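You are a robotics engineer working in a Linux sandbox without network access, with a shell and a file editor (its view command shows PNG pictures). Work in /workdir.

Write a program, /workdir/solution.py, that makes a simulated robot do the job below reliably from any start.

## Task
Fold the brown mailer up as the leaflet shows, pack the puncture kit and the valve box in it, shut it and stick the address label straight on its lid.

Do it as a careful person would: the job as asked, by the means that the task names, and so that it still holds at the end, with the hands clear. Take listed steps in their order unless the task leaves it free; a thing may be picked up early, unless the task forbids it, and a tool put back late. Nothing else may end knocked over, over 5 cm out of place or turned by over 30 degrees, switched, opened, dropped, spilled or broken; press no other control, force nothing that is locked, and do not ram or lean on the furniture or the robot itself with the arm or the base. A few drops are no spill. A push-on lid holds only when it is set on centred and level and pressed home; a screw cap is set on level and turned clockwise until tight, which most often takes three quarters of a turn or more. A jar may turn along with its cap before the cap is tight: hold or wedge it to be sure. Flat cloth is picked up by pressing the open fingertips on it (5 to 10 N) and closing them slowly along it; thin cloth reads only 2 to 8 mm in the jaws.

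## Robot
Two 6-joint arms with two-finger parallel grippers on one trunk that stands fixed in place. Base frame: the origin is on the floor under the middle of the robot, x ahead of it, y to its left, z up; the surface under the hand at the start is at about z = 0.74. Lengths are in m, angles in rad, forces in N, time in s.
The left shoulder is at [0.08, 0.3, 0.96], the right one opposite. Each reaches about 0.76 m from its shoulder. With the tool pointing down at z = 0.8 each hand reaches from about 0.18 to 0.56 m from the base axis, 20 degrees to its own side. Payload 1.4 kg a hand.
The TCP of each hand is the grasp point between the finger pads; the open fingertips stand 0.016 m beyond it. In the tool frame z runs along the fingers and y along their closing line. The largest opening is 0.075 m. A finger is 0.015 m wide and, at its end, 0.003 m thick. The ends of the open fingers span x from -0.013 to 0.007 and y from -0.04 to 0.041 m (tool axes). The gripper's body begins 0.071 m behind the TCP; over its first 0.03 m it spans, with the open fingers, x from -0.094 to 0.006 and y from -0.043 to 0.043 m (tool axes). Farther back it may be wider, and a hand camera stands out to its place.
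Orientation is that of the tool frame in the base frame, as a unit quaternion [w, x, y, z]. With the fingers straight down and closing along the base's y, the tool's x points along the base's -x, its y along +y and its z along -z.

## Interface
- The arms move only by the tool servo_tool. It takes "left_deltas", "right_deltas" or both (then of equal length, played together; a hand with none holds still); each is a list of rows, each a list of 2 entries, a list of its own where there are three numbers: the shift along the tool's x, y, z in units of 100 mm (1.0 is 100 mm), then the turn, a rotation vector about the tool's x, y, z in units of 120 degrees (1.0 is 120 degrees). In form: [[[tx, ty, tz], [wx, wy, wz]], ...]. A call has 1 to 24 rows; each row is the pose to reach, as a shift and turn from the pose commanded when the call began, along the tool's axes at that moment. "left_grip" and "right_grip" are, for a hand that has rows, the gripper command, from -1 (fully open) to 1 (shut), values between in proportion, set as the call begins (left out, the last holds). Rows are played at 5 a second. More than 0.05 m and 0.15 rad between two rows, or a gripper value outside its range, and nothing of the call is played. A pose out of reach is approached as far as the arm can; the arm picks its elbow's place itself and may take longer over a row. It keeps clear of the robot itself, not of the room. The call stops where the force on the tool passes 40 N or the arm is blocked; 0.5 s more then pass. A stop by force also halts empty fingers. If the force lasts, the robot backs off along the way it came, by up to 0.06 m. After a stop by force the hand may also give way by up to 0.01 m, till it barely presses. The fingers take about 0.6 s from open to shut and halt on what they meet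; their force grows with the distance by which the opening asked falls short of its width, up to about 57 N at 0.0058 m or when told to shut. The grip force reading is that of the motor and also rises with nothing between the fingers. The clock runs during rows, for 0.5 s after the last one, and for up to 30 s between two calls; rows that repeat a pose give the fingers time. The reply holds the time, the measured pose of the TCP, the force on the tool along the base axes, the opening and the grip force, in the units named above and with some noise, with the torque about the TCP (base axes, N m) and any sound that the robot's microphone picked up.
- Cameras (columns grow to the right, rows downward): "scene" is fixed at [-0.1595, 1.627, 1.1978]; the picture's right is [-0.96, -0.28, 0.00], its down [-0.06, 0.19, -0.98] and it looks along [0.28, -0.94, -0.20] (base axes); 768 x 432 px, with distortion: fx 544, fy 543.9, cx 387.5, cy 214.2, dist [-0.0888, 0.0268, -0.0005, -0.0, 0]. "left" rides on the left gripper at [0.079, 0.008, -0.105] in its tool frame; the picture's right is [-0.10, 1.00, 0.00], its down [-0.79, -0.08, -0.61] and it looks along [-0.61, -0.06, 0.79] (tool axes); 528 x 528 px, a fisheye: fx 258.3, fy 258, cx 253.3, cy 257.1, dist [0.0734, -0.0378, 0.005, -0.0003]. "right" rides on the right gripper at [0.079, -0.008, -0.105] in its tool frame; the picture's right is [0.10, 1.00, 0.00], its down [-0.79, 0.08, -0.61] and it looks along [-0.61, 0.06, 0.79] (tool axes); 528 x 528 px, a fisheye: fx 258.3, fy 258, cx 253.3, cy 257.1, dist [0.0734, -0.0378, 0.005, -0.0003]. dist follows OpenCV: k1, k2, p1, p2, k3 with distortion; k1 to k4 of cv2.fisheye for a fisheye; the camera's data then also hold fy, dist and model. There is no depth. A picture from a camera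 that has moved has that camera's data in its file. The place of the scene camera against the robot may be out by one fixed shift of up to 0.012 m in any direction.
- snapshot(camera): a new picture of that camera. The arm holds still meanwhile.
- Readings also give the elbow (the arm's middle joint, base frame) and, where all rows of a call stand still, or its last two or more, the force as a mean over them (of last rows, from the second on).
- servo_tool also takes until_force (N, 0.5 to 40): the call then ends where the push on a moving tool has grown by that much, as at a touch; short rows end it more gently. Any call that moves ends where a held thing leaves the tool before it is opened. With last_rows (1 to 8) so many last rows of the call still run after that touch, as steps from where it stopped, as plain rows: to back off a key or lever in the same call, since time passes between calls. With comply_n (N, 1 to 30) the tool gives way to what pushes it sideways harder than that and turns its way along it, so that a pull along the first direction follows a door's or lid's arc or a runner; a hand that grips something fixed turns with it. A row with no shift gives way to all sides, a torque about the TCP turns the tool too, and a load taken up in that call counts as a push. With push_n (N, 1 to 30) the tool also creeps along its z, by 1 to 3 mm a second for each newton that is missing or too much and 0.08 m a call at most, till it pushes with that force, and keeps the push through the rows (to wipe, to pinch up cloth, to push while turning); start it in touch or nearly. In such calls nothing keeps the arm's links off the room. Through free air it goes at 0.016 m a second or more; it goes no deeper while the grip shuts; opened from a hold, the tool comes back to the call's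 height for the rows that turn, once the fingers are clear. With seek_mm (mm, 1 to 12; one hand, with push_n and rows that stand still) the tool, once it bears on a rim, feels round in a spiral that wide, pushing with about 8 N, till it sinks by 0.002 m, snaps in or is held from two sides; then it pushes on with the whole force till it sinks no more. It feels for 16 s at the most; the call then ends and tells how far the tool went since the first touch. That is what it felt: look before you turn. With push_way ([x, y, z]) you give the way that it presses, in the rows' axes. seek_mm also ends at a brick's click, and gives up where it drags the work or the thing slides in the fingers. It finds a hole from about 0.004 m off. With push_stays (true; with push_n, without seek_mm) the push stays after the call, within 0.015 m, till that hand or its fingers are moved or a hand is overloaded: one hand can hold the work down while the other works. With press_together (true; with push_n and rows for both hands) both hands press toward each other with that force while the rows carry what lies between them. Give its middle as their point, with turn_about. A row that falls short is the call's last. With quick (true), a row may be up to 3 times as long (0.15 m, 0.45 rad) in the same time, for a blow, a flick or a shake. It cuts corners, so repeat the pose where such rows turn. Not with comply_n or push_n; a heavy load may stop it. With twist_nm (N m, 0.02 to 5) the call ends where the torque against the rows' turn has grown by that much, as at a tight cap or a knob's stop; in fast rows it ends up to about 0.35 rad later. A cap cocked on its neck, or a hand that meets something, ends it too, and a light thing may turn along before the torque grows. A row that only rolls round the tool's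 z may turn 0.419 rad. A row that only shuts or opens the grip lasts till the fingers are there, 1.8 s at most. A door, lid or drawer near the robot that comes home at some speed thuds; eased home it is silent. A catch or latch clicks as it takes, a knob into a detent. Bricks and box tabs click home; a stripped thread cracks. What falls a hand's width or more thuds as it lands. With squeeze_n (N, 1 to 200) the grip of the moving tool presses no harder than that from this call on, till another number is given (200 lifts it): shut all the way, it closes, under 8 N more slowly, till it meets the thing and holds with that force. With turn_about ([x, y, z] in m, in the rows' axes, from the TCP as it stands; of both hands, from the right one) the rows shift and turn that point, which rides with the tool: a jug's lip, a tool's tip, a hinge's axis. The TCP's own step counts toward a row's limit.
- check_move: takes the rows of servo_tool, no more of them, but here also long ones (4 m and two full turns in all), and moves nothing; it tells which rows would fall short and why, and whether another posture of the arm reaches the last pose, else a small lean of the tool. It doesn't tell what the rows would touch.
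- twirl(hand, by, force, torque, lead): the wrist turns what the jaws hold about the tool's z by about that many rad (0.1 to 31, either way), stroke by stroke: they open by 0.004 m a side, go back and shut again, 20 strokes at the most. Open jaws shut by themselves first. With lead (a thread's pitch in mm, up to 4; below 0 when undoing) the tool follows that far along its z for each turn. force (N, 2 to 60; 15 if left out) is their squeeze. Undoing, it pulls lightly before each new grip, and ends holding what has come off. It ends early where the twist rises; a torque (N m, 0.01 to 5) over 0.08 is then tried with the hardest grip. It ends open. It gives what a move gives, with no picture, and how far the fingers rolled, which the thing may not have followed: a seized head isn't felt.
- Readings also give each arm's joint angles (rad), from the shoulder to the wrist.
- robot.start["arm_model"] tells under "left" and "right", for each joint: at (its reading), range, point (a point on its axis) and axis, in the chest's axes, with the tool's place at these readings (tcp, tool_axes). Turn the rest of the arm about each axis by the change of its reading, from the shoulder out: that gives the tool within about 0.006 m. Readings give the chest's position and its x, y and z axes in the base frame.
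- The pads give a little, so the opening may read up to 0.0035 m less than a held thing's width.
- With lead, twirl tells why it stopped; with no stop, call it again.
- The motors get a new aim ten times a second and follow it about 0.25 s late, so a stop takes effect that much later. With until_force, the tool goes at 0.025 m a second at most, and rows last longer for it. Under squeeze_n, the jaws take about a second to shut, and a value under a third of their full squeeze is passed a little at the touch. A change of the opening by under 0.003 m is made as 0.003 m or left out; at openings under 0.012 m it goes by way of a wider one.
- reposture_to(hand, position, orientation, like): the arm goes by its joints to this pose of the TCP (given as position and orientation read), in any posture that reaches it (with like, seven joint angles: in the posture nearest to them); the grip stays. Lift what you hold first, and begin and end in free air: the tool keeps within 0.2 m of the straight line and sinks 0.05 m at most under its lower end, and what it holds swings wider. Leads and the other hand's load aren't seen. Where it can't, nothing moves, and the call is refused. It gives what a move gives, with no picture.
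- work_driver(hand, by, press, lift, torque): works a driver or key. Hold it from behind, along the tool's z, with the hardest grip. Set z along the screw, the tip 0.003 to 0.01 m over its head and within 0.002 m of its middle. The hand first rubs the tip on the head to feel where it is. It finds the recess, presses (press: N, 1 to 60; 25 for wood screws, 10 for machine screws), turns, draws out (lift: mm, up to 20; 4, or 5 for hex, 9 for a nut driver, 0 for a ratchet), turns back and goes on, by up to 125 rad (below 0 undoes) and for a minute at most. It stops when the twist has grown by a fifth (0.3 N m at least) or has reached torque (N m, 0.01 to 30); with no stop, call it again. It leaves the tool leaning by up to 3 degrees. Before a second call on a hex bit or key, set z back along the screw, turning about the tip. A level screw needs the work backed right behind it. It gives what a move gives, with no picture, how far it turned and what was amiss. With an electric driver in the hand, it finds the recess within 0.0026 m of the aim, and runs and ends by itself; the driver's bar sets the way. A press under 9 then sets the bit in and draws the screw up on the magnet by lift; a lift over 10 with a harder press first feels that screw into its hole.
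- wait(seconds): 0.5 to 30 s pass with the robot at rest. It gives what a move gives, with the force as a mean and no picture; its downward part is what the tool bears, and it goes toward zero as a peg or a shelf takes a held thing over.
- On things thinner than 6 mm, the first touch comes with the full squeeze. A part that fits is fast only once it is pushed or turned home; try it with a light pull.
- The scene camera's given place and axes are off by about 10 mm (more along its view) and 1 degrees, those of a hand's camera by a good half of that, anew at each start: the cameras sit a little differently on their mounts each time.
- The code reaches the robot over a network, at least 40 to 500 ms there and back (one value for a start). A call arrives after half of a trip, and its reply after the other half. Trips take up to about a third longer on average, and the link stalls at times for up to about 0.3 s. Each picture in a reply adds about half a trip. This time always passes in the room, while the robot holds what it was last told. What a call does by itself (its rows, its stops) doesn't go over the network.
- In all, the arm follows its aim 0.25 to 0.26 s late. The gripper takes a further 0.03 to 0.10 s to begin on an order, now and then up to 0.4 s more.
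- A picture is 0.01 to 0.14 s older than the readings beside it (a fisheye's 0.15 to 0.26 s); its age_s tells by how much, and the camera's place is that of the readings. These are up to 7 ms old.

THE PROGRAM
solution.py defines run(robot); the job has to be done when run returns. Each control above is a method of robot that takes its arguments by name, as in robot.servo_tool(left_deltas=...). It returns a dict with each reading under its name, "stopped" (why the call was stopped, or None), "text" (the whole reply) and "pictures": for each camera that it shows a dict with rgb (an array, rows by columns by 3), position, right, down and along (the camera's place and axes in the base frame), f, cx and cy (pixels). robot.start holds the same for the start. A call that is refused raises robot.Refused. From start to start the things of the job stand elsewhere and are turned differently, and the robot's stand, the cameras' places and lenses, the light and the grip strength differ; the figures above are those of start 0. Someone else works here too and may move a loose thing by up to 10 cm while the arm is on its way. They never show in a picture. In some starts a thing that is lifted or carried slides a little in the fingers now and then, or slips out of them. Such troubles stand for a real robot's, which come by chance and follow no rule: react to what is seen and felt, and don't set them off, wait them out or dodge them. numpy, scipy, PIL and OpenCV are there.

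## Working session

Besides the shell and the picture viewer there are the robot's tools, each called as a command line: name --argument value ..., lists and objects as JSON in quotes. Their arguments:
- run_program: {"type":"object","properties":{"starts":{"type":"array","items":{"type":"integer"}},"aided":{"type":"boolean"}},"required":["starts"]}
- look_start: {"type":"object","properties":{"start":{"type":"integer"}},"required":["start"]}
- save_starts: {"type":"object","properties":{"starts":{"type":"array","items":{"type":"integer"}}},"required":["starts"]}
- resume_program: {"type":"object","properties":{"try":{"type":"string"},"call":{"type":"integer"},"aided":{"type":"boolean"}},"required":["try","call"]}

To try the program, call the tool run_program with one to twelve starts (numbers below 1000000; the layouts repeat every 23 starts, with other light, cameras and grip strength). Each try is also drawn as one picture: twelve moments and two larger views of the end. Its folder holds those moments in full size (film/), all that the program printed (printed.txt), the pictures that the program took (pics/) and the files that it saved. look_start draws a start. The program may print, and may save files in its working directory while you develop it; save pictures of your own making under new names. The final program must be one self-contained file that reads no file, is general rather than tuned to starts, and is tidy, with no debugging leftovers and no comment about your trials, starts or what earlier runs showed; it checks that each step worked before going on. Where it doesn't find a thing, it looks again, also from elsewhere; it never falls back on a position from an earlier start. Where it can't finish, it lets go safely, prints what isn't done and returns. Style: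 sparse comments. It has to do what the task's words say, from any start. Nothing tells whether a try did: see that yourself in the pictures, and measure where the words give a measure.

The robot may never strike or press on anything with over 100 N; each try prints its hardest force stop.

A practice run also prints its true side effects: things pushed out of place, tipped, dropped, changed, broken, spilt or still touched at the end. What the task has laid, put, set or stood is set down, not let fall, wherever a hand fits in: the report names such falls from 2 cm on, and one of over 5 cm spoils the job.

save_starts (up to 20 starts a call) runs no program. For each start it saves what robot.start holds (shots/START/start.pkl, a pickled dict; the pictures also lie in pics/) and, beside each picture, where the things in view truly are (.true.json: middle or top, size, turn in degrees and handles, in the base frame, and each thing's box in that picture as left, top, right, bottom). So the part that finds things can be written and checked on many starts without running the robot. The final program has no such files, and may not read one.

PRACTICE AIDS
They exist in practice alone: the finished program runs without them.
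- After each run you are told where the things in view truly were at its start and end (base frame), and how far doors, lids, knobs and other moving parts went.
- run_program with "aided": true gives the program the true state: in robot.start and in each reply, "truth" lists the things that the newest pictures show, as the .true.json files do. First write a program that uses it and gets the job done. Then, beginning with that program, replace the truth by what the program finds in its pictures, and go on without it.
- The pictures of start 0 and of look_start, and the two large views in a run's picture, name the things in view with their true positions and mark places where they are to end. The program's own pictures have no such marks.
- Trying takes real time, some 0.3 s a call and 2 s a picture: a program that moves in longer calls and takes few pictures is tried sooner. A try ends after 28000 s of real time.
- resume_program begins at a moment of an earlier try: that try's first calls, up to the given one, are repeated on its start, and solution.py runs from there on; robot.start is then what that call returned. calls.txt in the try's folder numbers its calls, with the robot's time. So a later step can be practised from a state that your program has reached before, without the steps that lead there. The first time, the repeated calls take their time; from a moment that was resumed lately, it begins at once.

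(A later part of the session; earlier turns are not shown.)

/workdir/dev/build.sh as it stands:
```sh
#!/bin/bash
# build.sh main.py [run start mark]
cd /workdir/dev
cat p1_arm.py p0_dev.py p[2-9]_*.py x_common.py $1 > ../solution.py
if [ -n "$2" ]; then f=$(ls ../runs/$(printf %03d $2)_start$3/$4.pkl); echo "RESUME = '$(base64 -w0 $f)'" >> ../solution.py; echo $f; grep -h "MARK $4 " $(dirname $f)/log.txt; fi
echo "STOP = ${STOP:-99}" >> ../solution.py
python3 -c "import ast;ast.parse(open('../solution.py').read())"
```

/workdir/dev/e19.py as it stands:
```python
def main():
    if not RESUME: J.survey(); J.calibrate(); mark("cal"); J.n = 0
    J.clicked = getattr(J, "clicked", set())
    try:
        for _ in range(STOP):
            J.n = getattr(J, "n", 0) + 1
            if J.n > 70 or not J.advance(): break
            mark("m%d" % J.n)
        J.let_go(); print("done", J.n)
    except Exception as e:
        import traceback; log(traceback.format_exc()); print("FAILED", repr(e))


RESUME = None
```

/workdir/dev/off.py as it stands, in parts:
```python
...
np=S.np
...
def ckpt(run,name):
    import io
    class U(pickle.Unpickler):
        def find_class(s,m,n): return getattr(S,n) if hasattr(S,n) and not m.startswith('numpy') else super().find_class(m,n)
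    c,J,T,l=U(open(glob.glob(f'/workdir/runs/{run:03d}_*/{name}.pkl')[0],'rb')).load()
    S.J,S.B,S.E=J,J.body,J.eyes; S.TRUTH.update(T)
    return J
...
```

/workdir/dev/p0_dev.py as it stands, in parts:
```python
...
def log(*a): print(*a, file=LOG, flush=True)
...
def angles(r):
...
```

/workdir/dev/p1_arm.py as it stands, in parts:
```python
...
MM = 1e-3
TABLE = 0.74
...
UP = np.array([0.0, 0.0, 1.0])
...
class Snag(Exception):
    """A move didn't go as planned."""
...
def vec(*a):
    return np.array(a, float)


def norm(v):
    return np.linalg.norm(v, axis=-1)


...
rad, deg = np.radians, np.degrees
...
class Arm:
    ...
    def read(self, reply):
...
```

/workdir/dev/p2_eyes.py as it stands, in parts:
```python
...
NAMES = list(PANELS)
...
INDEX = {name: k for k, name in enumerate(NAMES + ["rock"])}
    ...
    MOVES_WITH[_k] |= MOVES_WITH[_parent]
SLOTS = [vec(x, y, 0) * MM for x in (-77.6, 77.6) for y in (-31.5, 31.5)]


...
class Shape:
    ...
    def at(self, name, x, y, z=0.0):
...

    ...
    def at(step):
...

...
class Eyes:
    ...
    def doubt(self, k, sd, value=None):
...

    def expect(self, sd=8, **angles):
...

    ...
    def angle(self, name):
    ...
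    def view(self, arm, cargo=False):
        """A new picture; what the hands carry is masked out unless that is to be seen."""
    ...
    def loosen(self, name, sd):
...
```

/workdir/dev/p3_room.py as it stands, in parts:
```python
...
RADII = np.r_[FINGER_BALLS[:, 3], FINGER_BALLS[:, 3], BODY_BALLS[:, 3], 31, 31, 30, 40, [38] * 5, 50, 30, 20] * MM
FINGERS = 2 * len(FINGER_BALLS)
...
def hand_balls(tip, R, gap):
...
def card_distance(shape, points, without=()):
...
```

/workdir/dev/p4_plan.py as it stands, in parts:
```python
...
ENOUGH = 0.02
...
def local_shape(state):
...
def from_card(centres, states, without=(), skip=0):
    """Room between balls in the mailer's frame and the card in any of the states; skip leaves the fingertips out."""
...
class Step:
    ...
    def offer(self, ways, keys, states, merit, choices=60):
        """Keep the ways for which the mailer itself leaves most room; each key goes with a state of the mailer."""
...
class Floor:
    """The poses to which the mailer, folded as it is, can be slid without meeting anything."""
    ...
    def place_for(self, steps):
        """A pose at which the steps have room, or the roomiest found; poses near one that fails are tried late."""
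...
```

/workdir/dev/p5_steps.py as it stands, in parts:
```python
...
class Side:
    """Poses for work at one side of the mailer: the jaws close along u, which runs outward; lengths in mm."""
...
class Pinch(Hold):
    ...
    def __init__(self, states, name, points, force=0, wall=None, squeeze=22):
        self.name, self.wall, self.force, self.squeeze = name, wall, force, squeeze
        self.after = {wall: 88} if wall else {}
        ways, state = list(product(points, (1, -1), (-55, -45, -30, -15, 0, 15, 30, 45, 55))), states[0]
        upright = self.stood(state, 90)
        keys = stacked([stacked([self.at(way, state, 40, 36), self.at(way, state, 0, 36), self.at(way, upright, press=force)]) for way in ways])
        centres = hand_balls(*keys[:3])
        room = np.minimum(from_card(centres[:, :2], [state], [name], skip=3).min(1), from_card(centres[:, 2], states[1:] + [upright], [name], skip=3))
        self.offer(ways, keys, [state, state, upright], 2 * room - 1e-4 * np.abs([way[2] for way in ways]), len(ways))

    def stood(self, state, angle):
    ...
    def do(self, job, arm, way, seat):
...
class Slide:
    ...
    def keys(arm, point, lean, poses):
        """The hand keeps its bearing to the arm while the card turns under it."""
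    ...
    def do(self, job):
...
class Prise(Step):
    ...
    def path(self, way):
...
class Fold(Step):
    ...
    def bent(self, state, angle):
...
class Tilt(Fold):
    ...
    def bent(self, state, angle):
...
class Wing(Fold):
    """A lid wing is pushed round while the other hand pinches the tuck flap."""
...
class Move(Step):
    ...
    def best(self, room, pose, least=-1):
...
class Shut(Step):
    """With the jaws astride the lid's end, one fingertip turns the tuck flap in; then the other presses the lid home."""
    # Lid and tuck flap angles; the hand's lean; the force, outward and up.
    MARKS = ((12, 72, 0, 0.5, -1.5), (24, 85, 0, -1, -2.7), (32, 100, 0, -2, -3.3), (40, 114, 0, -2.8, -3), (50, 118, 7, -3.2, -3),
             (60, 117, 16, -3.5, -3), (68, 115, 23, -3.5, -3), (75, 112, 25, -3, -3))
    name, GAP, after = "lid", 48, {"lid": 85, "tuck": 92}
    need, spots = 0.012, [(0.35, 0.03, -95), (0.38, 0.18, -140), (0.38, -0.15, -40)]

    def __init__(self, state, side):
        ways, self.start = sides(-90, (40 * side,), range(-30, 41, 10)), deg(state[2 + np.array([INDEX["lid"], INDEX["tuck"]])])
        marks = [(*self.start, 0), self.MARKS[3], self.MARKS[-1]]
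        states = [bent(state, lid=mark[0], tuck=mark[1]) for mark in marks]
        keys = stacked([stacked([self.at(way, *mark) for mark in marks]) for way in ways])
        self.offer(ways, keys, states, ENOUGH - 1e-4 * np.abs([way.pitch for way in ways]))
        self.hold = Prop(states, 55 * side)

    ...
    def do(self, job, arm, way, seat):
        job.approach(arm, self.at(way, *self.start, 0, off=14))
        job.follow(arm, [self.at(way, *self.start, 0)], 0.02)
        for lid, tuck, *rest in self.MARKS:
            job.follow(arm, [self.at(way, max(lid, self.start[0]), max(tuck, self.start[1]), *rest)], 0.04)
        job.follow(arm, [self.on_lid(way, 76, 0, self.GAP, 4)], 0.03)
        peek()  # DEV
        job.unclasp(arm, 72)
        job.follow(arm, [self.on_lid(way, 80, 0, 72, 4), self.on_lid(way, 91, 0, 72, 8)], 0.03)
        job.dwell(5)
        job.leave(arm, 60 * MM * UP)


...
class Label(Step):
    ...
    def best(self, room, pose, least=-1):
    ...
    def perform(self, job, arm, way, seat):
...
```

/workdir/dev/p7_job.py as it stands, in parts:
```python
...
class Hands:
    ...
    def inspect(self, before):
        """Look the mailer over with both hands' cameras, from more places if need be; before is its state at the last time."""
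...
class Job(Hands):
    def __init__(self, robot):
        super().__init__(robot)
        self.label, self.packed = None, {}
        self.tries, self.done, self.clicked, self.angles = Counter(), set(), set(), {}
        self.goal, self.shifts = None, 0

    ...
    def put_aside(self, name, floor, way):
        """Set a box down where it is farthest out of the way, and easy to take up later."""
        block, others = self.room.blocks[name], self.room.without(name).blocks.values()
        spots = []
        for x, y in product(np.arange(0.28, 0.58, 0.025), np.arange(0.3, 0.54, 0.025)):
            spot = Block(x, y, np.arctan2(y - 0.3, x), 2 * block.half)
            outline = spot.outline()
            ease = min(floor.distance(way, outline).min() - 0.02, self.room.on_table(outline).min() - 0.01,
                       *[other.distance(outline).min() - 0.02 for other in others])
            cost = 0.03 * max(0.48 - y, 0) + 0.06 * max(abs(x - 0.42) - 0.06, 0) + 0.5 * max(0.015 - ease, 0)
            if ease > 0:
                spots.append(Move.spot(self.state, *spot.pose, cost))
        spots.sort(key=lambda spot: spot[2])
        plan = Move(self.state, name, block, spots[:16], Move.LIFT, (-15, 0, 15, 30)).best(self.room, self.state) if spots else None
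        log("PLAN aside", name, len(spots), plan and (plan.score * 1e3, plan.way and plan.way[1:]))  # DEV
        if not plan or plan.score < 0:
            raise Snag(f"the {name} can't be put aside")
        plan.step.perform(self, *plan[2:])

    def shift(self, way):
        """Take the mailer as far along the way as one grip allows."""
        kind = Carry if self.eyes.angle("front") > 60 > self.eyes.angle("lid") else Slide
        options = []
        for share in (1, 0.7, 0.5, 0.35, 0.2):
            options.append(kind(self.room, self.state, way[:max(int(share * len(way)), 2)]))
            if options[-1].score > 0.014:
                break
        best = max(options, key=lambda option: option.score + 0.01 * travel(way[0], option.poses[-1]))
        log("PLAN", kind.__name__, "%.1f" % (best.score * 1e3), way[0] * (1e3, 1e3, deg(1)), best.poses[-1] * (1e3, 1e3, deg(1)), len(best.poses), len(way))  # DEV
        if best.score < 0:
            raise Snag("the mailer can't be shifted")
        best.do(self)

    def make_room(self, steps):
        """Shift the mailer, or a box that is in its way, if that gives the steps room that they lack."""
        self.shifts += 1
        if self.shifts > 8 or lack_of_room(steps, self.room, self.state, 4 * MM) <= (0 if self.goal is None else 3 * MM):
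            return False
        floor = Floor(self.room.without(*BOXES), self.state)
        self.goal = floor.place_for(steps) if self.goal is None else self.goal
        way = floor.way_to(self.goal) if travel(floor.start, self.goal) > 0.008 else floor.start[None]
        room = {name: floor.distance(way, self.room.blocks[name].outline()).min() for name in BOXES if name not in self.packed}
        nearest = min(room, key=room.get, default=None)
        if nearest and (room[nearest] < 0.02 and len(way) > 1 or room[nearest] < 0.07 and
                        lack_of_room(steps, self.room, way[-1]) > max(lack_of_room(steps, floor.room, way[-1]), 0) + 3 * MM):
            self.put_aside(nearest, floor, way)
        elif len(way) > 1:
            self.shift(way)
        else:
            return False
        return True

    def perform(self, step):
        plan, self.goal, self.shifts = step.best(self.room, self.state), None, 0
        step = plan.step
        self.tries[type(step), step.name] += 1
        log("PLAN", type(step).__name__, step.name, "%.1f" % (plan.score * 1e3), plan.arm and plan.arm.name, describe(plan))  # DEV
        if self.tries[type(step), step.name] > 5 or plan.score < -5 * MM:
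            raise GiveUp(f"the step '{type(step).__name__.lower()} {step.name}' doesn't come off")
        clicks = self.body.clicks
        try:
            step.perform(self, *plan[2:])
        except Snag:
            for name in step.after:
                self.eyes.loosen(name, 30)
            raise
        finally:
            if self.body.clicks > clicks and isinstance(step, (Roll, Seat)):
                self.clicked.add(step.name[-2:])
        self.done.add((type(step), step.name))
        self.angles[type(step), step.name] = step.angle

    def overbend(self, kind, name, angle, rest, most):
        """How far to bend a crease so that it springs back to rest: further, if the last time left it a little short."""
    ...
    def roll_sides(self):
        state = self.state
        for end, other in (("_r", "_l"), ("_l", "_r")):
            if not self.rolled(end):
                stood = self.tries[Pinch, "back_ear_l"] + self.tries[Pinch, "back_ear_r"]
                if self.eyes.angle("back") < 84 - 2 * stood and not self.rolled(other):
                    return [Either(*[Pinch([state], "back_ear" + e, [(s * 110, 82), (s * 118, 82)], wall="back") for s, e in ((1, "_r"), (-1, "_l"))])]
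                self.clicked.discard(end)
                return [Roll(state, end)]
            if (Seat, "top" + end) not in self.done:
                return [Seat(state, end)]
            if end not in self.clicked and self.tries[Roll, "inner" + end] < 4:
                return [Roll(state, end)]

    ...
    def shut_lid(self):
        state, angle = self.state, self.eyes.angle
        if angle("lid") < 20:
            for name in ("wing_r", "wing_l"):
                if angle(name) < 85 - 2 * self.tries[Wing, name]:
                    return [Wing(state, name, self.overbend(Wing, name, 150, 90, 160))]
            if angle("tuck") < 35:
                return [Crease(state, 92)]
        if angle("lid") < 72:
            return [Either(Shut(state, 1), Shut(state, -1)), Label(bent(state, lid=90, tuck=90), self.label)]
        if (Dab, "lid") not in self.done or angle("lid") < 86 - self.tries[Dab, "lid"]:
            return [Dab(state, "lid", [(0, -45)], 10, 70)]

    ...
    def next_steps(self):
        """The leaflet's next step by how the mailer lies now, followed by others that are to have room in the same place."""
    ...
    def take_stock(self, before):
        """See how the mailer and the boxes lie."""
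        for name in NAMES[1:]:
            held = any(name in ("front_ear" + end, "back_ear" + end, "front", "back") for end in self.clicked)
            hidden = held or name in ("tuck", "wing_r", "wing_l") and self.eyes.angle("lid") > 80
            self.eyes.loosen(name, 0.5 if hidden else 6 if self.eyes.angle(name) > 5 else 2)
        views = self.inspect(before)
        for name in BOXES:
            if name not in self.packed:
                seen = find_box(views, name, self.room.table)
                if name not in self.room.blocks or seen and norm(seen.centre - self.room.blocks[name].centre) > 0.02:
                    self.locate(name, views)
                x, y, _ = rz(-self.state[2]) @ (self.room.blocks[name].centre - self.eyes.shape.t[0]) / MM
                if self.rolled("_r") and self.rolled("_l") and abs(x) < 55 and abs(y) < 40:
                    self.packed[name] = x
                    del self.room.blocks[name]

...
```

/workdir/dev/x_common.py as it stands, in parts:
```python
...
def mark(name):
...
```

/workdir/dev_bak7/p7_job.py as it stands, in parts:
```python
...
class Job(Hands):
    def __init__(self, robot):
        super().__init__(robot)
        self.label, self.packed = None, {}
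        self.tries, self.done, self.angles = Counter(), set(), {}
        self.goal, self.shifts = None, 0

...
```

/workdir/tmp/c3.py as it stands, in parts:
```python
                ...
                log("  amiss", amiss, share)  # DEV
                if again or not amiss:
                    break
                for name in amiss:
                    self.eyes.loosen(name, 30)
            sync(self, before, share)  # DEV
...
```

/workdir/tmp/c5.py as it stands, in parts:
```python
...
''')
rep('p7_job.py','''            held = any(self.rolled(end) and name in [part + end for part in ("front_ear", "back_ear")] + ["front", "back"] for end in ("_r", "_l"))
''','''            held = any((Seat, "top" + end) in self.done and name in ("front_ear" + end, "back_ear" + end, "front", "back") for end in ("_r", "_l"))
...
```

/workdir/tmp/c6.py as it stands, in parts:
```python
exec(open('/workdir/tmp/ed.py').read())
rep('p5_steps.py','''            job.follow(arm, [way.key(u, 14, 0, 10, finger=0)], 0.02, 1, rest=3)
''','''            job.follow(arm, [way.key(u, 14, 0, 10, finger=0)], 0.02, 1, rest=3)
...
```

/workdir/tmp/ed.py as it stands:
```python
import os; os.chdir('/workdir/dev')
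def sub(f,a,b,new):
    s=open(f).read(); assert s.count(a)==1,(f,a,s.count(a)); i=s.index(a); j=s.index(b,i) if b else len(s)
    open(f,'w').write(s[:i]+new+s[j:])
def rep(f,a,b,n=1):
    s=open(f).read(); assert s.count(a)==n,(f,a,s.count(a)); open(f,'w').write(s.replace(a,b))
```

```bash
cd /workdir/dev; cat off.py | head -50; sed -n 1,75p p3_room.py
```

```text
# offline helpers: load solution as module with a fake robot
import pickle,sys,os,json,glob,time,types
os.chdir('/workdir/tmp')
S=types.ModuleType('S'); sys.modules['S']=S
exec(compile(open('/workdir/solution.py').read(),'solution.py','exec'),S.__dict__)
np=S.np
S.log=print
def truth(n):
    T={}
    for f in glob.glob(f'/workdir/shots/{n}/**/*.true.json',recursive=True):
        d=json.load(open(f))
        for t in (d if isinstance(d,list) else d['things']): T[t['name']]=t
    return T
def job(n,true=True):
    r=types.SimpleNamespace(start=pickle.load(open(f'/workdir/shots/{n}/start.pkl','rb')))
    J=S.Job(r); T=truth(n)
    if true:
        t=T['address label']; T['label feeder']=dict(centre=np.array(t['centre'])+S.rz(np.radians(t['yaw']))@[0,0.026,0],yaw=t['yaw'])
        t=T['brown mailer']; J.eyes.moved(0.003,1,(t['centre'][0],t['centre'][1],np.radians(t['yaw'])))
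        for name,key,size in (("feeder","label feeder",(0.125,0.125,0.08)),("kit","puncture kit",(0.095,0.05,0.016)),("valves","valve box",(0.085,0.045,0.016))):
            if key in T: J.room.blocks[name]=S.Block(*T[key]['centre'][:2],np.radians(T[key]['yaw']),size)
    return J,T
def why(J,arm,keys,st):
    q=S.inverse(arm.side,*S.placed(keys,st)); c=S.balls(arm.side,q,keys.gap)
    out={'lee':round(float(S.leeway(q).min()),2)}
    for n,d in [('shelf',S.SHELF.distance(c)-0.012),('table',np.where(np.arange(c.shape[-2])>=S.FINGERS,c[...,2]-S.TABLE,1))]+[(n,b.distance(c)) for n,b in J.room.blocks.items()]:
        d=d-S.RADII; i=np.unravel_index(d.argmin(),d.shape); 
        if d.min()<0.03: out[n]=(round(d.min()*1e3),tuple(map(int,i)))
    return out
def ckpt(run,name):
    import io
    class U(pickle.Unpickler):
        def find_class(s,m,n): return getattr(S,n) if hasattr(S,n) and not m.startswith('numpy') else super().find_class(m,n)
    c,J,T,l=U(open(glob.glob(f'/workdir/runs/{run:03d}_*/{name}.pkl')[0],'rb')).load()
    S.J,S.B,S.E=J,J.body,J.eyes; S.TRUTH.update(T)
    return J
def load(f):
    class U(pickle.Unpickler):
        def find_class(s,m,n): return getattr(S,n) if hasattr(S,n) and not m.startswith('numpy') else super().find_class(m,n)
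    return U(open(f,'rb')).load()
def wake(v):
    v.rgb=v.rgb.astype(np.float32)
    if not hasattr(v,'clear'): v.clear=np.ones((528,528),np.uint8); v.blot(v.arms[0],v.arms[1]+0.0005)
    return v
def survey(n):
    views,J,T=load(glob.glob(f'/workdir/runs/*_start{n}/survey.pkl')[-1])
    S.J,S.B,S.E=J,J.body,J.eyes; S.TRUTH.clear(); S.TRUTH.update(T)
    return [wake(v) for v in views],J,T


# ---------------------------------------------------------------- keeping clear

# Balls (x, y, z, radius) in mm from the fingertip, in the tool's axes.
FINGER_BALLS = vec((0, 2, -4, 4), (0, 3, -15, 6), (-10, 3, -22, 6), (-2, 6, -32, 8), (-20, 5, -36, 7), (-4, 10, -50, 10),
                   (-22, 9, -52, 9), (-40, 6, -50, 8), (-6, 13, -72, 13), (-30, 13, -72, 13), (-55, 10, -70, 11),
                   (-72, 8, -72, 9), (-87, 6, -76, 7))
BODY_BALLS = vec(*[(x, y, -102, 16) for x in (-79, -56, -32, -9) for y in (-28, 0, 28)],
                 (0, 0, -141, 11), (30, 0, -139, 13), (60, 0, -137, 14), (91, 0, -135, 22),
                 (-44, 0, -135, 29), (-44, 0, -160, 29), (-44, 0, -185, 29))
RADII = np.r_[FINGER_BALLS[:, 3], FINGER_BALLS[:, 3], BODY_BALLS[:, 3], 31, 31, 30, 40, [38] * 5, 50, 30, 20] * MM
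FINGERS = 2 * len(FINGER_BALLS)
LINK = np.arange(len(RADII)) >= FINGERS + len(BODY_BALLS) - 4
# The robot keeps its own links farther apart than it does its hands.
KEEP_OFF = np.r_[0.009 * LINK[:-3], 0.02, 0.025, 0.03]
WIDE = 0.075


def hand_balls(tip, R, gap):
    finger = FINGER_BALLS[:, :3] * MM
    local = np.vstack([finger, finger * vec(1, -1, 1), BODY_BALLS[:, :3] * MM])
    local = local + np.multiply.outer(gap, np.outer(np.repeat([0.5, -0.5, 0], [len(finger)] * 2 + [len(BODY_BALLS)]), (0, 1, 0)))
    return tip[..., None, :] + local @ np.swapaxes(R, -1, -2)


def balls(side, q, gap):
    """Centres of the balls that cover a hand and its forearm."""
    points, axes, R = chain(side, q)
    shoulder, elbow, knuckle, wrist = (points[..., k, None, :] for k in (1, 2, 3, 4))
    motor = wrist + side * axes[..., 4, None, :] * vec([0.04], [0.068]) + 0.1 * (knuckle - wrist)
    bow = np.cross(axes[..., 2, None, :], elbow - knuckle) * vec(0, 0.03, 0.06, 0.06, 0.06, 0.04, 0)[:, None]
    return np.concatenate([hand_balls(points[..., 5, :] + R @ HAND, R, gap), motor, (wrist + knuckle) / 2,
                           knuckle + (elbow - knuckle) * np.linspace(0, 1, 7)[:, None] + bow,
                           elbow + (shoulder - elbow) * vec([0.25], [0.5])], -2)


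class Block:
    """An upright box."""

    def __init__(self, x, y, yaw, size, floor=TABLE):
        self.centre, self.yaw, self.half = vec(x, y, floor + size[2] / 2), yaw, vec(*size) / 2

    def distance(self, points):
        return norm(np.maximum(np.abs((points - self.centre) @ rz(self.yaw)) - self.half, 0))

    @property
    def pose(self):
        return np.r_[self.centre[:2], self.yaw]

    def silhouette(self, eye):
        """Points on the outline as seen from eye, in the block's axes, and the way that each edge runs."""
        facing = (eye - self.centre) @ rz(self.yaw) * vec([1], [-1]) > self.half
        points, ways = [], []
        for k, a, b in product(range(3), (0, 1), (0, 1)):
            i, j = (k + 1) % 3, (k + 2) % 3
            if facing[a, i] != facing[b, j]:
                for t in np.linspace(-0.85, 0.85, int(self.half[k] / (2 * MM))):
                    points.append(np.roll((t, 1 - 2 * a, 1 - 2 * b), k) * self.half)
                    ways.append(np.eye(3)[k])
        return np.array(points), np.array(ways)

    def trace(self, view, image, least, reaches=(26, 16, 10, 6, 4, 3), height_sd=1.5 * MM):
        """Move the block so that its outline lies where the image falls off. Gives the share of it that matches."""
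        start = np.r_[self.centre, self.yaw]
        x, info = start.copy(), np.diag(vec(0.03, 0.03, height_sd, 0.5) ** -2)
        for reach in reaches:
            local, ways = self.silhouette(view.p)

            def pixels(x, ahead=0):
                return view.project(x[:3] + (local + ahead * ways) @ rz(-x[3]))

            normal = unit((pixels(x, MM) - pixels(x)) @ rz(1.571)[:2, :2])
            normal *= np.sign(((pixels(x) - view.project(x[:3])) * normal).sum(1))[:, None]
            steps = np.arange(-reach - 2, reach + 2.1, 0.5)
```

```bash
cd /workdir/dev; cat > /tmp/t.py <<'EOF'
import sys; sys.path.insert(0,'/workdir/dev')
from off import *
from S import *
J=ckpt(69,'m30')
st=J.state
for n in ('outer','top','inner'):
    for e in ('_r','_l'): st=bent(st,**{n+e:90})
sh=Shut(st,-1)
for flip in (1,-1):
  for pitch in range(-30,41,10):
    way=Side(-90,flip,-40,pitch); out=[]
    for m in Shut.MARKS:
        k=sh.at(way,*m); c=hand_balls(k.tip,k.R,k.gap)+TABLE*UP
        d=np.min([card_distance(local_shape(bent(st,lid=m[0]-lag,tuck=m[1])),c)-RADII[:len(c)] for lag in (0,10)],0)
        idx=[i for i in range(len(c)) if i>=FINGERS or i%13>=8]
        i=idx[np.argmin(d[idx])]; out.append("%3d(%d)"%(d[i]*1e3,i))
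    print(flip,pitch,*out)
EOF
python3 /tmp/t.py
```

```text
1 -30  15(24)   0(12)  -3(12)  -3(27)  -8(27)  -8(27)  -8(27) -11(27)
1 -20  28(24)  18(11)   6(12)   9(12)   9(27)   8(27)   8(27)   5(27)
1 -10  40(23)  31(10)  18(10)  16(11)  19(11)  19(11)  18(11)  19(11)
1 0  49(23)  41(10)  27(10)  23(10)  24(10)  25(10)  24(10)  25(10)
1 10  51(21)  42(8)  29(8)  25(8)  27(8)  27(8)  27(8)  27(8)
1 20  48(8)  38(8)  20(8)  25(8)  26(8)  26(8)  26(8)  22(36)
1 30  42(8)  32(8)  13(8)  21(8)  24(8)  24(36)  23(36)  17(36)
1 40  36(8)  26(8)  11(8)  18(8)  21(8)  21(8)  21(8)  18(36)
-1 -30  30(22)  19(22)  10(21)  18(21)  17(9)  17(9)  18(9)  17(9)
-1 -20  34(22)  25(22)  13(21)  16(22)  19(22)  19(22)  19(22)  16(36)
-1 -10  39(22)  29(22)  12(22)  20(22)  23(22)  23(22)  23(22)  18(33)
-1 0  44(22)  34(22)  14(22)  23(22)  24(23)  25(23)  24(23)  20(33)
-1 10  50(22)  37(22)  19(22)  25(21)  27(21)  27(21)  27(21)  22(41)
-1 20  50(8)  40(23)  27(23)  25(21)  23(41)  22(41)  21(41)  16(41)
-1 30  47(8)  37(21)  24(41)  10(41)   7(41)   7(41)   7(41)   8(41)
-1 40  31(41)  16(41)  17(41)  14(40)  10(40)  10(40)  10(40)   8(40)
```

```bash
cd /workdir/dev; sed -n '175,503p' p2_eyes.py
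```

```text
Edges = namedtuple("Edges", "panel points pixels normal along plain")


class Shape:
    """The mailer at a state: a pose for the mid-plane of each panel."""

    def __init__(self, state):
        middle, flat, hinge = vec(*state[:2], TABLE + CARD / 2 * MM), rz(state[2]), vec(*PANELS["back"][1], 0) * MM
        self.R = [flat @ rx(-state[-1])]
        self.t = [middle + (flat - self.R[0]) @ hinge]
        self.pivot, self.axis = [middle], [UP]
        for k, name in enumerate(NAMES[1:], 1):
            R, t = self.R[PARENT[k]], self.t[PARENT[k]]
            point, axis = vec(*PANELS[name][1], 0) * MM, vec(*PANELS[name][2], 0)
            turned = R @ rot(axis * state[2 + k])
            self.R.append(turned)
            self.t.append(t + R @ point - turned @ point)
            self.pivot.append(t + R @ point)
            self.axis.append(R @ axis)
        self.R, self.t, self.pivot, self.axis = map(np.array, (self.R, self.t, self.pivot, self.axis))

    def at(self, name, x, y, z=0.0):
        return self.t[INDEX[name]] + self.R[INDEX[name]] @ vec(x, y, z) * MM

    def first_hit(self, origin, rays):
        """Distance to, and number of, the first panel on each ray (-1 for none)."""
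        best, which = np.full(len(rays), np.inf), np.full(len(rays), -1)
        for k, outline in enumerate(OUTLINES):
            o, d = (origin - self.t[k]) @ self.R[k], rays @ self.R[k]
            reach = -o[2] / np.where(np.abs(d[:, 2]) < 1e-9, 1e-9, d[:, 2])
            hit = o[:2] + reach[:, None] * d[:, :2]
            along = np.roll(outline, -1, 0) - outline
            normal = np.c_[along[:, 1], -along[:, 0]]
            ok = (reach > 0) & (reach < best) & np.all(hit @ normal.T <= (outline * normal).sum(1) + 1e-12, 1)
            best[ok], which[ok] = reach[ok], k
        return best, which

    @cached_property
    def contours(self):
        return [t + contour @ R.T for R, t, contour in zip(self.R, self.t, CONTOURS)]

    def cover(self, view):
        """The picture's votes for the mailer's lying like this, in square pixels."""
        mask, start = np.zeros(view.votes.shape, np.uint8), 0
        pixels = np.int32(8 * view.project(np.vstack(self.contours)))
        for contour in CONTOURS:
            cv2.fillPoly(mask, [pixels[start:start + len(contour)]], 1, shift=4)
            start += len(contour)
        return 4 * cv2.mean(view.votes, mask)[0] * cv2.countNonZero(mask)

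    def edges(self, view, panels=None):
        k = np.arange(len(EDGE_PANEL)) if panels is None else np.flatnonzero(panels[EDGE_PANEL])
        R = self.R[EDGE_PANEL[k]]
        points, out, up = apply(R, EDGE_POINT[k]) + self.t[EDGE_PANEL[k]], apply(R, EDGE_OUT[k]), R[:, :, 2]
        sight, run = unit(points - view.p), np.cross(out, up)
        across = unit(np.cross(run, sight))
        across *= np.where((across * out).sum(1) < 0, -1, 1)[:, None]
        seen = self.first_hit(view.p, sight)[0] > norm(points - view.p) - 1.5 * MM
        points = points + up * np.sign((across * up).sum(1))[:, None] * CARD / 2 * MM
        pixels = view.project(points)
        along = view.project(points + run * MM) - pixels
        normal = unit(np.c_[along[:, 1], -along[:, 0]])
        normal *= np.sign(((view.project(points + across * MM) - pixels) * normal).sum(1))[:, None]
        i = np.flatnonzero(seen & view.inside(pixels) & (norm(along) > 0.2))
        beside = pixels[i] + vec(2, 7)[:, None, None] * normal[i]
        near, far = self.first_hit(view.p, view.rays(beside.reshape(-1, 2)))[1].reshape(2, -1)
        behind = np.where(near < 0, far, near)
        facing = self.R[behind, :, 2]
        flush = (np.abs((facing * up[i]).sum(1)) > 0.94) & (np.abs(((points[i] - self.t[behind]) * facing).sum(1)) < 8 * MM)
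        keep = ((behind < 0) | EDGE_CUT[k[i]] & ~flush) & view.inside(beside[1])
        plain, i = ((behind < 0) & (view.sample(view.backdrop, beside[1]) > 0))[keep], i[keep]
        return Edges(EDGE_PANEL[k[i]], points[i], pixels[i], normal[i], along[i], plain)

    def motion(self, points, panels):
        """How points on the given panels move with the state."""
        swing = np.cross(self.axis[None], points[:, None] - self.pivot[None])
        return np.concatenate([np.broadcast_to(np.eye(3)[:2], (len(points), 2, 3)), swing * MOVES_WITH[panels][..., None],
                               -swing[:, [INDEX["back"]]]], 1)


# ---------------------------------------------------------------- estimating

CAL = len(CAL_MEAN)
PLAY_SD = vec(1.5, 1.5, 1.5, 2.5, 2.5, 4) * 1e-3
PALM = vec(*product((-94, -40, -3), np.linspace(-43, 43, 7), (-110, -86))) * MM
MATCH = 0.55


def peak(score, steps):
    """Sub-step place and height of each row's maximum."""
    rows, k = np.arange(len(score)), np.clip(score.argmax(1), 1, score.shape[1] - 2)
    a, b, c = score[rows, k - 1], score[rows, k], score[rows, k + 1]
    return steps[k] + (steps[1] - steps[0]) * np.clip((a - c) / np.minimum(2 * (a - 2 * b + c), -1e-6), -1, 1), b


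def contrast(view, edges, reach):
    """Steps across each edge, and how plainly an edge shows at each; 1 is just enough."""
    steps = np.arange(-reach - 3, reach + 3.1, 0.5)
    line = edges.pixels[:, None] + edges.normal[:, None] * steps[:, None]
    brown, card, light = (view.sample(image, line) for image in (view.brown, view.card, view.light))
    onto_table = (card[:, :-12] > 0.6) & (card[:, 12:] < 0.55) & (light[:, 12:] > 0.35 * light[:, :-12])
    glow = view.sample(view.glow, line + vec(-4, -2, 0, 2, 4)[:, None, None, None] * edges.along[:, None]).mean(0)
    return steps[6:-6], np.where(edges.plain[:, None], onto_table * (brown[:, 4:-8] - brown[:, 8:-4]) / 6,
                                 np.abs(glow[:, 4:-8] - glow[:, 8:-4]) * (card[:, :-12] > 0.5) / 0.05)


def likeness(state, views, panels=None):
    """How well the views bear a state out: by the area covered and, for the given panels, by their edges."""
    shape = Shape(state)
    score = -4e5 * (max(TABLE - 4 * MM - np.vstack(shape.contours)[:, 2].min(), 0) + max(norm(state[:2] - (0.42, 0.05)) - 0.4, 0))
    for view in views:
        score += shape.cover(view)
        if panels is not None:
            edges = shape.edges(view, panels)
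            score += 30 * norm(edges.along) @ (np.tanh(contrast(view, edges, 1.5)[1].max(1) / 2) - 0.45)
    return score


def best_pose(state, views, shift=0.015, turn=0.1):
    def at(step):
        return np.r_[state[:3] + step * (shift, shift, turn), state[3:]]

    return at(minimize(lambda step: -likeness(at(step), views), np.zeros(3), method="Nelder-Mead",
                       options=dict(initial_simplex=np.eye(4, 3), xatol=0.1, fatol=np.inf, maxfev=150)).x)


def best_of(states, views, expected):
    """The likeliest of some states that differ in their creases."""
    moving = np.ptp(states, axis=0)[2:] > 0
    panels = MOVES_WITH @ moving[:-1] | moving[-1]
    return max(states, key=lambda state: likeness(state, views, panels) - 400 * np.abs(state - expected)[3:].sum())


class Eyes:
    """One Gaussian belief over the mailer's state and both arms' calibration, refined by every picture."""
    # The state before creases were bent, till their new angles have been seen.
    former = None

    def __init__(self, body):
        self.body = body
        self.x = np.r_[np.zeros(STATE), CAL_MEAN, CAL_MEAN]
        self.P = np.diag(np.r_[np.full(STATE, 1e-4), CAL_SD, CAL_SD] ** 2)
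        self.lens = {}
        for arm in body.arms:
            picture = body.robot.start["pictures"][arm.name]
            self.lens[arm] = self.place(arm, View(picture, self.place(arm, View(picture)).table_colour()))

    @property
    def shape(self):
        return Shape(self.x[:STATE])

    @property
    def shapes(self):
        """The shapes that the mailer may have, the likeliest first."""
        if self.former is None:
            return [self.shape]
        return [Shape(np.r_[self.x[:3], creases]) for creases in np.linspace(self.x[3:STATE], self.former[3:], 3)]

    def cal_slice(self, arm):
        start = STATE + CAL * (arm.side < 0)
        return slice(start, start + CAL)

    def adopt(self, x, P):
        self.x, self.P = x, P
        for arm in self.body.arms:
            self.body.rebase(arm, x[self.cal_slice(arm)].copy())

    def doubt(self, k, sd, value=None):
        self.P[k, :] = self.P[:, k] = 0
        self.P[k, k] = sd ** 2
        if value is not None:
            self.x[k] = value

    def expect(self, sd=8, **angles):
        if self.former is None:
            self.former = self.x[:STATE].copy()
        for name, angle in angles.items():
            self.doubt(2 + INDEX[name], rad(sd), None if angle is None else rad(angle))

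    def moved(self, shift=3 * MM, turn=2, pose=(None,) * 3):
        for k, sd in enumerate((shift, shift, rad(turn))):
            self.doubt(k, sd, pose[k])

    def angle(self, name):
        return deg(self.x[2 + INDEX[name]])

    def view(self, arm, cargo=False):
        """A new picture; what the hands carry is masked out unless that is to be seen."""
        picture = self.body.hear(self.body.robot.snapshot(camera=arm.name))["pictures"][arm.name]
        view = self.place(arm, View(picture, self.lens[arm].white))
        for holder in self.body.arms:
            if holder.cargo is not None and not cargo:
                view.paint(view.clear, holder.tip + 1.1 * holder.cargo @ holder.pose[1].T)
        record(self, view, picture)  # DEV
        return view

    def place(self, arm, view):
        """Give a view its true pose, and mask what the arms hide."""
        R = view.R @ arm.mount[1].T
        view.arm, view.way, view.gap, view.load = arm, arm.way.copy(), arm.gap, arm.load
        view.q = inverse(arm.side, view.p - R @ arm.mount[0], R)
        view.p, view.R = self.camera(view, arm.cal, np.zeros(6))
        centres = np.vstack([balls(a.side, inverse(a.side, *a.pose), a.gap) for a in self.body.arms])
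        ahead = norm(centres - view.p) > 0.065
        view.blot(centres[ahead], np.tile(RADII, 2)[ahead] + 1.5 * MM)
        view.paint(view.clear, view.p + (PALM - arm.mount[0]) @ arm.mount[1] @ view.R.T)
        return view

    def camera(self, view, cal, play):
        arm = view.arm
        tip, R = forward(arm.side, view.q + arm.slack(view.q, view.way, cal) - FLEX * view.load + play)
        return tip + R @ (arm.mount[0] + cal[18:21]), R @ rot(cal[21:24]) @ arm.mount[1]

    def camera_motion(self, view):
        """How the camera shifts and turns with the calibration and with the joints' play."""
        points, axes = joint_axes(view.arm.side, view.q)
        joints = np.c_[np.cross(axes, view.p - points), axes].T
        R, none = view.R @ view.arm.mount[1].T, np.zeros((3, 3))
        sag = gravity_torque(view.arm.side, view.q)
        return np.hstack([joints, -joints * sag, -joints * view.way, np.vstack([R, none]), np.vstack([none, R])]), joints

    def loosen(self, name, sd):
        k = 2 + INDEX[name]
        self.P[k, k] = max(self.P[k, k], rad(sd) ** 2)

    def telling(self, view):
        """The information on the state that a picture from there would give."""
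        shape = self.shape
        edges = shape.edges(view)
        J = apply(shape.motion(edges.points, edges.panel), view.slope(edges.points, edges.normal))
        J *= (np.where(edges.plain, 0.2, 0.08) / np.maximum(0.7 * norm(edges.along), 1))[:, None]
        return J.T @ J

    def creases(self, state, views, before, loose, wide):
        """The state with its loose creases, one after another, set as the views bear out best."""
        expected, change = self.x[:STATE], np.r_[0, 0, 0, self.x[3:STATE] - before[3:]]
        if (np.abs(change) > 0.2).sum() > 1:
            state = best_of(np.r_[state[:3], before[3:]] + np.arange(0, 1.25, 0.04)[:, None] * change, views, expected)
        for first in (True, False):
            for k in loose:
                far = first and (abs(change[k]) > 0.2 or wide or self.P[k, k] > 0.2)
                angles = state[k] + (rad(3) * np.arange(-60, 61) if far else rad(2) * np.arange(-10, 11))
                angles = angles[(angles >= min(-1.2 if "ear" in list(INDEX)[k - 2] else -0.35, state[k])) & (angles <= max(2.3, state[k]))]
                state = best_of(state + np.outer(angles - state[k], np.eye(STATE)[k]), views, expected)
            state = best_pose(state, views, 0.005, 0.03) if loose else state
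        return state

    def search(self, views, before, wide=False):
        """Move the belief to the state that the views bear out best, however far off; before is the state that it came from."""
        state = self.x[:STATE].copy()
        loose = [k for k in range(3, STATE) if self.P[k, k] > rad(5) ** 2]
        starts = np.unique([state, before, np.r_[state[:3], before[3:]]], axis=0).tolist()
        if wide:
            starts += [np.r_[state[:3] + (*0.07 * polar(way), rad(turn)), state[3:]] for way in (0, 120, 240) for turn in range(0, 360, 45)]
        roamed = max((best_pose(np.array(start), views) for start in starts), key=partial(likeness, views=views))
        found = [self.creases(start, views, before, loose, wide) for start in [roamed] + [state] * int(travel(state[:3], roamed[:3]) > 0.012)]
        state = max(found, key=partial(likeness, views=views, panels=np.ones(len(NAMES), bool)))
        self.moved(8 * MM, 4, state[:3])
        for k in loose:
            self.doubt(k, rad(6), state[k])

    def recognise(self, views, before, wide):
        """Search and fit, and once more if some panel isn't where it is believed. Gives the share of the outline that matches."""
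        belief = self.x.copy(), self.P.copy()
        for again in (False, True):
            self.search(views, before, wide)
            share = self.fit(views, (6, 4, 3, 3))
            amiss = np.flatnonzero(sum(view.matched - 0.5 * view.expected for view in views)[1:] < -3) + 1
            log("  amiss", [NAMES[k] for k in amiss], share)  # DEV
            if share < MATCH:
                self.adopt(*map(np.copy, belief))
            if again or not len(amiss):
                return share
            for k in amiss:
                self.loosen(NAMES[k], 30)

    def matches(self, view, shape, reach):
        """Points on the card's edges, each in its panel's axes, and the pixels where the picture has them."""
        edges = shape.edges(view)
        steps, score = contrast(view, edges, reach if reach > 3 else 3)
        offset, height = peak(score * np.exp(-0.5 * (steps / (1.5 * reach)) ** 2), steps)
        found = (height > 1) & (edges.plain | (reach < 7))
        local = apply(shape.R[edges.panel].transpose(0, 2, 1), edges.points - shape.t[edges.panel])
        view.expected = np.bincount(edges.panel, edges.plain, len(NAMES))
        return Edges(*(a[found] for a in edges._replace(points=local, pixels=edges.pixels + edges.normal * offset[:, None])))

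    def fit(self, views, reaches=(12, 8, 5, 3, 3)):
        """Refine the belief so that the model's edges lie on those in the views, if enough of its outline then does."""
        n = len(self.x)
        prior = np.r_[self.x, np.zeros(6 * len(views))]
        info = np.diag(np.r_[np.zeros(n), np.tile(PLAY_SD ** -2, len(views))])
        info[:n, :n] = np.linalg.inv(self.P)
        x = prior.copy()

        def place(i, view):
            view.p, view.R = self.camera(view, x[self.cal_slice(view.arm)], x[n + 6 * i:n + 6 * i + 6])

        for reach in reaches:
            shape, found = Shape(x[:STATE]), []
            for i, view in enumerate(views):
                place(i, view)
                found.append(self.matches(view, shape, reach))
            for _ in range(3):
                shape, H, g = Shape(x[:STATE]), info.copy(), info @ (x - prior)
                for i, (view, edges) in enumerate(zip(views, found)):
                    place(i, view)
                    points = apply(shape.R[edges.panel], edges.points) + shape.t[edges.panel]
                    error = ((view.project(points) - edges.pixels) * edges.normal).sum(1)
                    slope = view.slope(points, edges.normal)
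                    by_camera = -np.c_[slope, np.cross(points - view.p, slope)]
                    by_cal, by_play = self.camera_motion(view)
                    J = np.zeros((len(points), len(x)))
                    J[:, :STATE] = apply(shape.motion(points, edges.panel), slope)
                    J[:, self.cal_slice(view.arm)] = by_camera @ by_cal
                    J[:, n + 6 * i:n + 6 * i + 6] = by_camera @ by_play
                    scale = np.hypot(reach / 5, np.where(edges.plain, 0.4, 1) * MM * norm(slope))
                    weight = np.where(edges.plain, 0.25, 0.1) / (scale ** 2 + error ** 2)
                    H += J.T @ (J * weight[:, None])
                    g += J.T @ (weight * error)
                    view.matched = np.bincount(edges.panel, edges.plain & (np.abs(error) < 2.5 * scale), len(NAMES))
                x -= np.linalg.solve(H, g)
        share = (sum(view.matched.sum() for view in views) + 15) / (sum(view.expected.sum() for view in views) + 15)
        if share > MATCH:
            self.adopt(x[:n], np.linalg.inv(H)[:n, :n])
        else:
            x = prior
        for i, view in enumerate(views):
            place(i, view)
        return share
```

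```bash
cd /workdir/dev; cat > /tmp/e.py <<'EOF'
exec(open('/workdir/tmp/ed.py').read())
f='p2_eyes.py'
rep(f,'''        self.lens = {}
''','''        self.lens, self.fixed = {}, set()
''')
rep(f,'''        for name, angle in angles.items():
            self.doubt(2 + INDEX[name], rad(sd), None if angle is None else rad(angle))
''','''        for name in angles.keys() - self.fixed:
            self.doubt(2 + INDEX[name], rad(sd), None if angles[name] is None else rad(angles[name]))

    def fix(self, *names):
        """These creases are locked at a right angle."""
        self.expect(0.3, **dict.fromkeys(names, 90))
        self.fixed.update(names)
''')
rep(f,'''        self.P[k, k] = max(self.P[k, k], rad(sd) ** 2)
''','''        if name not in self.fixed:
            self.P[k, k] = max(self.P[k, k], rad(sd) ** 2)
''')
rep(f,'''            amiss = np.flatnonzero(sum(view.matched - 0.5 * view.expected for view in views)[1:] < -3) + 1
            log("  amiss", [NAMES[k] for k in amiss], share)  # DEV
''','''            lacking = sum(0.5 * view.expected - view.matched for view in views) > 3
            amiss = {name for name, lacks in zip(NAMES[1:], lacking[1:]) if lacks} - self.fixed
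            log("  amiss", amiss, share)  # DEV
''')
rep(f,'''            if again or not len(amiss):
                return share
            for k in amiss:
                self.loosen(NAMES[k], 30)''','''            if again or not amiss:
                return share
            for name in amiss:
                self.loosen(name, 30)''')
rep(f,'''SLOTS = [vec(x, y, 0) * MM for x in (-77.6, 77.6) for y in (-31.5, 31.5)]
''','')
f='p7_job.py'
rep(f,"self.tries, self.done, self.clicked, self.angles = Counter(), set(), set(), {}","self.tries, self.done, self.angles = Counter(), set(), {}")
rep(f,'''                self.clicked.add(step.name[-2:])
''','''                self.eyes.fix("front", "back", *[name + step.name[-2:] for name in ("outer", "top", "inner", "front_ear", "back_ear")])
''')
rep(f,'''                self.clicked.discard(end)
''','')
rep(f,'''if end not in self.clicked and''','''if "top" + end not in self.eyes.fixed and''')
sub(f,'''            held = any(''','''        views = self.inspect(before)''','''            hidden = name in ("tuck", "wing_r", "wing_l") and self.eyes.angle("lid") > 80
            self.eyes.loosen(name, 0.5 if hidden else 6 if self.eyes.angle(name) > 5 else 2)
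''')
rep(f,'''        if angle("lid") < 20:''','''        if angle("lid") < 30:''')
rep(f,'''                if angle(name) < 85 - 2 * self.tries[Wing, name]:
                    return [Wing(state, name, self.overbend(Wing, name, 150, 90, 160))]''','''                if angle(name) < 88 - 2 * self.tries[Wing, name]:
                    return [Wing(state, name, self.overbend(Wing, name, 154, 93, 162))]''')
rep(f,'''        if best.score < 0:
            raise Snag("the mailer can't be shifted")
        best.do(self)
''','''        if best.score > 0:
            best.do(self)
        return best.score > 0
''')
rep(f,'''            self.put_aside(nearest, floor, way)
        elif len(way) > 1:
            self.shift(way)
        else:
            return False
        return True
''','''            return self.put_aside(nearest, floor, way)
        return len(way) > 1 and self.shift(way)
''')
rep(f,'''        if not plan or plan.score < 0:
            raise Snag(f"the {name} can't be put aside")
        plan.step.perform(self, *plan[2:])
''','''        if not plan or plan.score < 0:
            return False
        plan.step.perform(self, *plan[2:])
        return True
''')
f='p5_steps.py'
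sub(f,'''    MARKS = ((12, 72''','''    name, GAP''','''    MARKS = ((12, 72, 0, 0.5, -1.5), (24, 85, 0, -0.7, -2.7), (32, 100, 0, -1.2, -3.5), (40, 114, 0, -1.6, -3.8), (50, 118, 7, -2.3, -3.8),
             (60, 117, 16, -3, -3.4), (68, 115, 23, -3.3, -3), (75, 112, 25, -3, -3))
''')
rep(f,'''        self.offer(ways, keys, states, ENOUGH - 1e-4 * np.abs([way.pitch for way in ways]))
        self.hold = Prop''','''        centres = hand_balls(*keys[:3])
        room = [from_card(centres[:, k], [bent(state, lid=mark[0] - lag, tuck=mark[1]) for lag in (0, 10)], skip=8) for k, mark in enumerate(marks)]
        self.offer(ways, keys, states, np.minimum(2 * np.min(room, 0) - 0.02, ENOUGH) - 1e-4 * np.abs([way.pitch for way in ways]))
        self.hold = Prop''')
rep(f,'''max(tuck, self.start[1]), *rest)], 0.04)
''','''max(tuck, self.start[1]), *rest)], 0.04)
            if norm(arm.tip - arm.aim[0]) > 0.025:
                raise Snag("the lid sticks")
''')
rep('e19.py','''    J.clicked = getattr(J, "clicked", set())
''','''    if not hasattr(E, "fixed"):
        E.fixed = set()
        for end in getattr(J, "clicked", ()): E.fix("front", "back", *[name + end for name in ("outer", "top", "inner", "front_ear", "back_ear")])
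''')
EOF
python3 /tmp/e.py; ./build.sh e19.py 69 5 m24;  cat > /tmp/t.py <<'EOF'
import sys; sys.path.insert(0,'/workdir/dev')
from off import *
from S import *
for m in ('m24','m29','m31'):
  J=ckpt(69,m); E=J.eyes; E.fixed=set()
  for end in ('_r','_l'): E.fix("front", "back", *[name + end for name in ("outer", "top", "inner", "front_ear", "back_ear")])
  steps=J.next_steps(); t=time.time()
  print(m,[type(s).__name__ for s in steps],[round(s.best(J.room,J.state).score*1e3,1) for s in steps])
  fl=Floor(J.room,J.state); print(fl.place_for(steps)*(1e3,1e3,deg(1)),time.time()-t)
EOF
python3 /tmp/t.py
```

```text
../runs/069_start5/m24.pkl
MARK m24 628
m24 ['Wing'] [np.float64(20.6)]
[415.6 157.2 -92.5] 1.2775259017944336
m29 ['Either', 'Label'] [np.float64(-1.4), np.float64(-4.9)]
    try [360.   25.  -97.5] lack 0.3
    try [345.   25.  -97.5] lack 2.3
    try [390.  25. -90.] lack 2.1
    try [345.   25.  -97.5] lack 2.3
    try [ 390.   175.  -142.5] lack 24.3
    try [390.   70.  -97.5] lack 1.1
    try [345.   40.  -82.5] lack 1.0
    try [ 405.   25. -105.] lack 1.1
    try [ 360.    40.  -112.5] lack 1.5
    try [390.  -20.  -97.5] lack 3.5
    try [300.  25. -90.] lack 0.9
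    try [360.  25. -75.] lack -4.1
[360.  25. -75.] 3.17832612991333
m31 ['Either', 'Label'] [np.float64(24.1), np.float64(21.9)]
[329.6   8.3 -65.2] 0.6393420696258545
```

resume_program --try "069_start5" --call 628 --aided true

```text
start 5: the program ran to its end; ended at 2223 s after 302 calls; force stops 0; side effects: none; picture: runs/070_start5/film.png
truly, at the start (base frame, m): brown mailer middle [0.301, 0.09, 0.741], turned -167.0 degrees; puncture kit middle [0.268, 0.28, 0.748], turned 99.0 degrees; brown mailer inside top [0.302, 0.086, 0.743], turned -167.0 degrees; valve box middle [0.468, 0.365, 0.748], turned 43.0 degrees; address label middle [0.409, -0.286, 0.815], turned -63.0 degrees; brown mailer right back ear middle [0.217, -0.02, 0.741], turned to 0.0 degrees (shut 90.0, open 0.0); brown mailer front wall middle [0.281, 0.177, 0.741], turned to 0.0 degrees (shut 90.0, open 0.0); brown mailer back wall middle [0.321, 0.003, 0.741], turned to -0.0 degrees (shut 90.0, open 0.0); brown mailer left front ear middle [0.386, 0.2, 0.741], turned to -0.0 degrees (shut 90.0, open 0.0); brown mailer right lid wing middle [0.252, -0.104, 0.741], turned to 0.0 degrees (shut 90.0, open 0.0); brown mailer lid middle [0.341, -0.082, 0.741], turned to -0.0 degrees (shut 90.0, open 0.0); brown mailer right outer wall middle [0.193, 0.065, 0.741], turned to 0.0 degrees (shut 90.0, open 0.0); brown mailer left outer wall middle [0.409, 0.116, 0.741], turned to 0.0 degrees (shut 90.0, open 0.0); brown mailer right wall top middle [0.163, 0.058, 0.741], turned to -0.0 degrees (shut 90.0, open 0.0); brown mailer left wall top middle [0.439, 0.123, 0.741], turned to 0.0 degrees (shut 90.0, open 0.0); brown mailer right inner wall middle [0.133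, 0.051, 0.741], turned to -0.0 degrees (shut 90.0, open 0.0)
truly, at the end (base frame, m): brown mailer middle [0.328, -0.005, 0.741], turned -88.0 degrees; puncture kit middle [0.334, -0.041, 0.751], turned -177.0 degrees; valve box middle [0.333, 0.026, 0.751], turned 0.0 degrees; address label middle [0.409, -0.286, 0.815], turned -63.0 degrees; brown mailer lid middle [0.339, -0.004, 0.83], turned to 54.4 degrees (shut 90.0, open 0.0); brown mailer tuck flap middle [0.266, -0.007, 0.86], turned to 44.8 degrees (shut 90.0, open 0.0); brown mailer right lid wing middle [0.329, -0.077, 0.815], turned to 90.4 degrees (shut 90.0, open 0.0); brown mailer left lid wing middle [0.323, 0.067, 0.815], turned to 90.8 degrees (shut 90.0, open 0.0); brown mailer right wall top middle [0.331, -0.085, 0.796], turned to 92.5 degrees (shut 90.0, open 0.0); brown mailer left wall top middle [0.325, 0.075, 0.797], turned to 81.7 degrees (shut 90.0, open 0.0); brown mailer back wall middle [0.389, -0.003, 0.769], turned to 91.2 degrees (shut 90.0, open 0.0); brown mailer right inner wall middle [0.331, -0.081, 0.769], turned to 86.8 degrees (shut 90.0, open 0.0); brown mailer right outer wall middle [0.331, -0.088, 0.769], turned to 89.5 degrees (shut 90.0, open 0.0); brown mailer front wall middle [0.267, -0.007, 0.769], turned to 90.9 degrees (shut 90.0, open 0.0); brown mailer left inner wall middle [0.325, 0.071, 0.77], turned to 97.5 degrees (shut 90.0, open 0.0); brown mailer right front ear middle [0.297, -0.086, 0.767], turned to 89.5 degrees (shut 90.0, open 0.0)
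truly, parts that move: brown mailer right back ear turns from 90 (shut) to 0 (open) degrees: 0 at the start, 0 to 90.1 on the way, 89.6 at the end; brown mailer front wall turns from 90 (shut) to 0 (open) degrees: 0 at the start, 0 to 91.4 on the way, 90.9 at the end; brown mailer back wall turns from 90 (shut) to 0 (open) degrees: -0 at the start, -0 to 91.5 on the way, 91.2 at the end; brown mailer left front ear turns from 90 (shut) to 0 (open) degrees: -0 at the start, -0 to 91 on the way, 89.5 at the end; brown mailer right lid wing turns from 90 (shut) to 0 (open) degrees: 0 at the start, 0 to 152.3 on the way, 90.4 at the end; brown mailer lid turns from 90 (shut) to 0 (open) degrees: -0 at the start, -2.1 to 86.9 on the way, 54.4 at the end; brown mailer right outer wall turns from 90 (shut) to 0 (open) degrees: 0 at the start, 0 to 90.5 on the way, 89.5 at the end; brown mailer left outer wall turns from 90 (shut) to 0 (open) degrees: 0 at the start, 0 to 90.5 on the way, 89.6 at the end
FAILED GiveUp("the step 'shut lid' doesn't come off")
```

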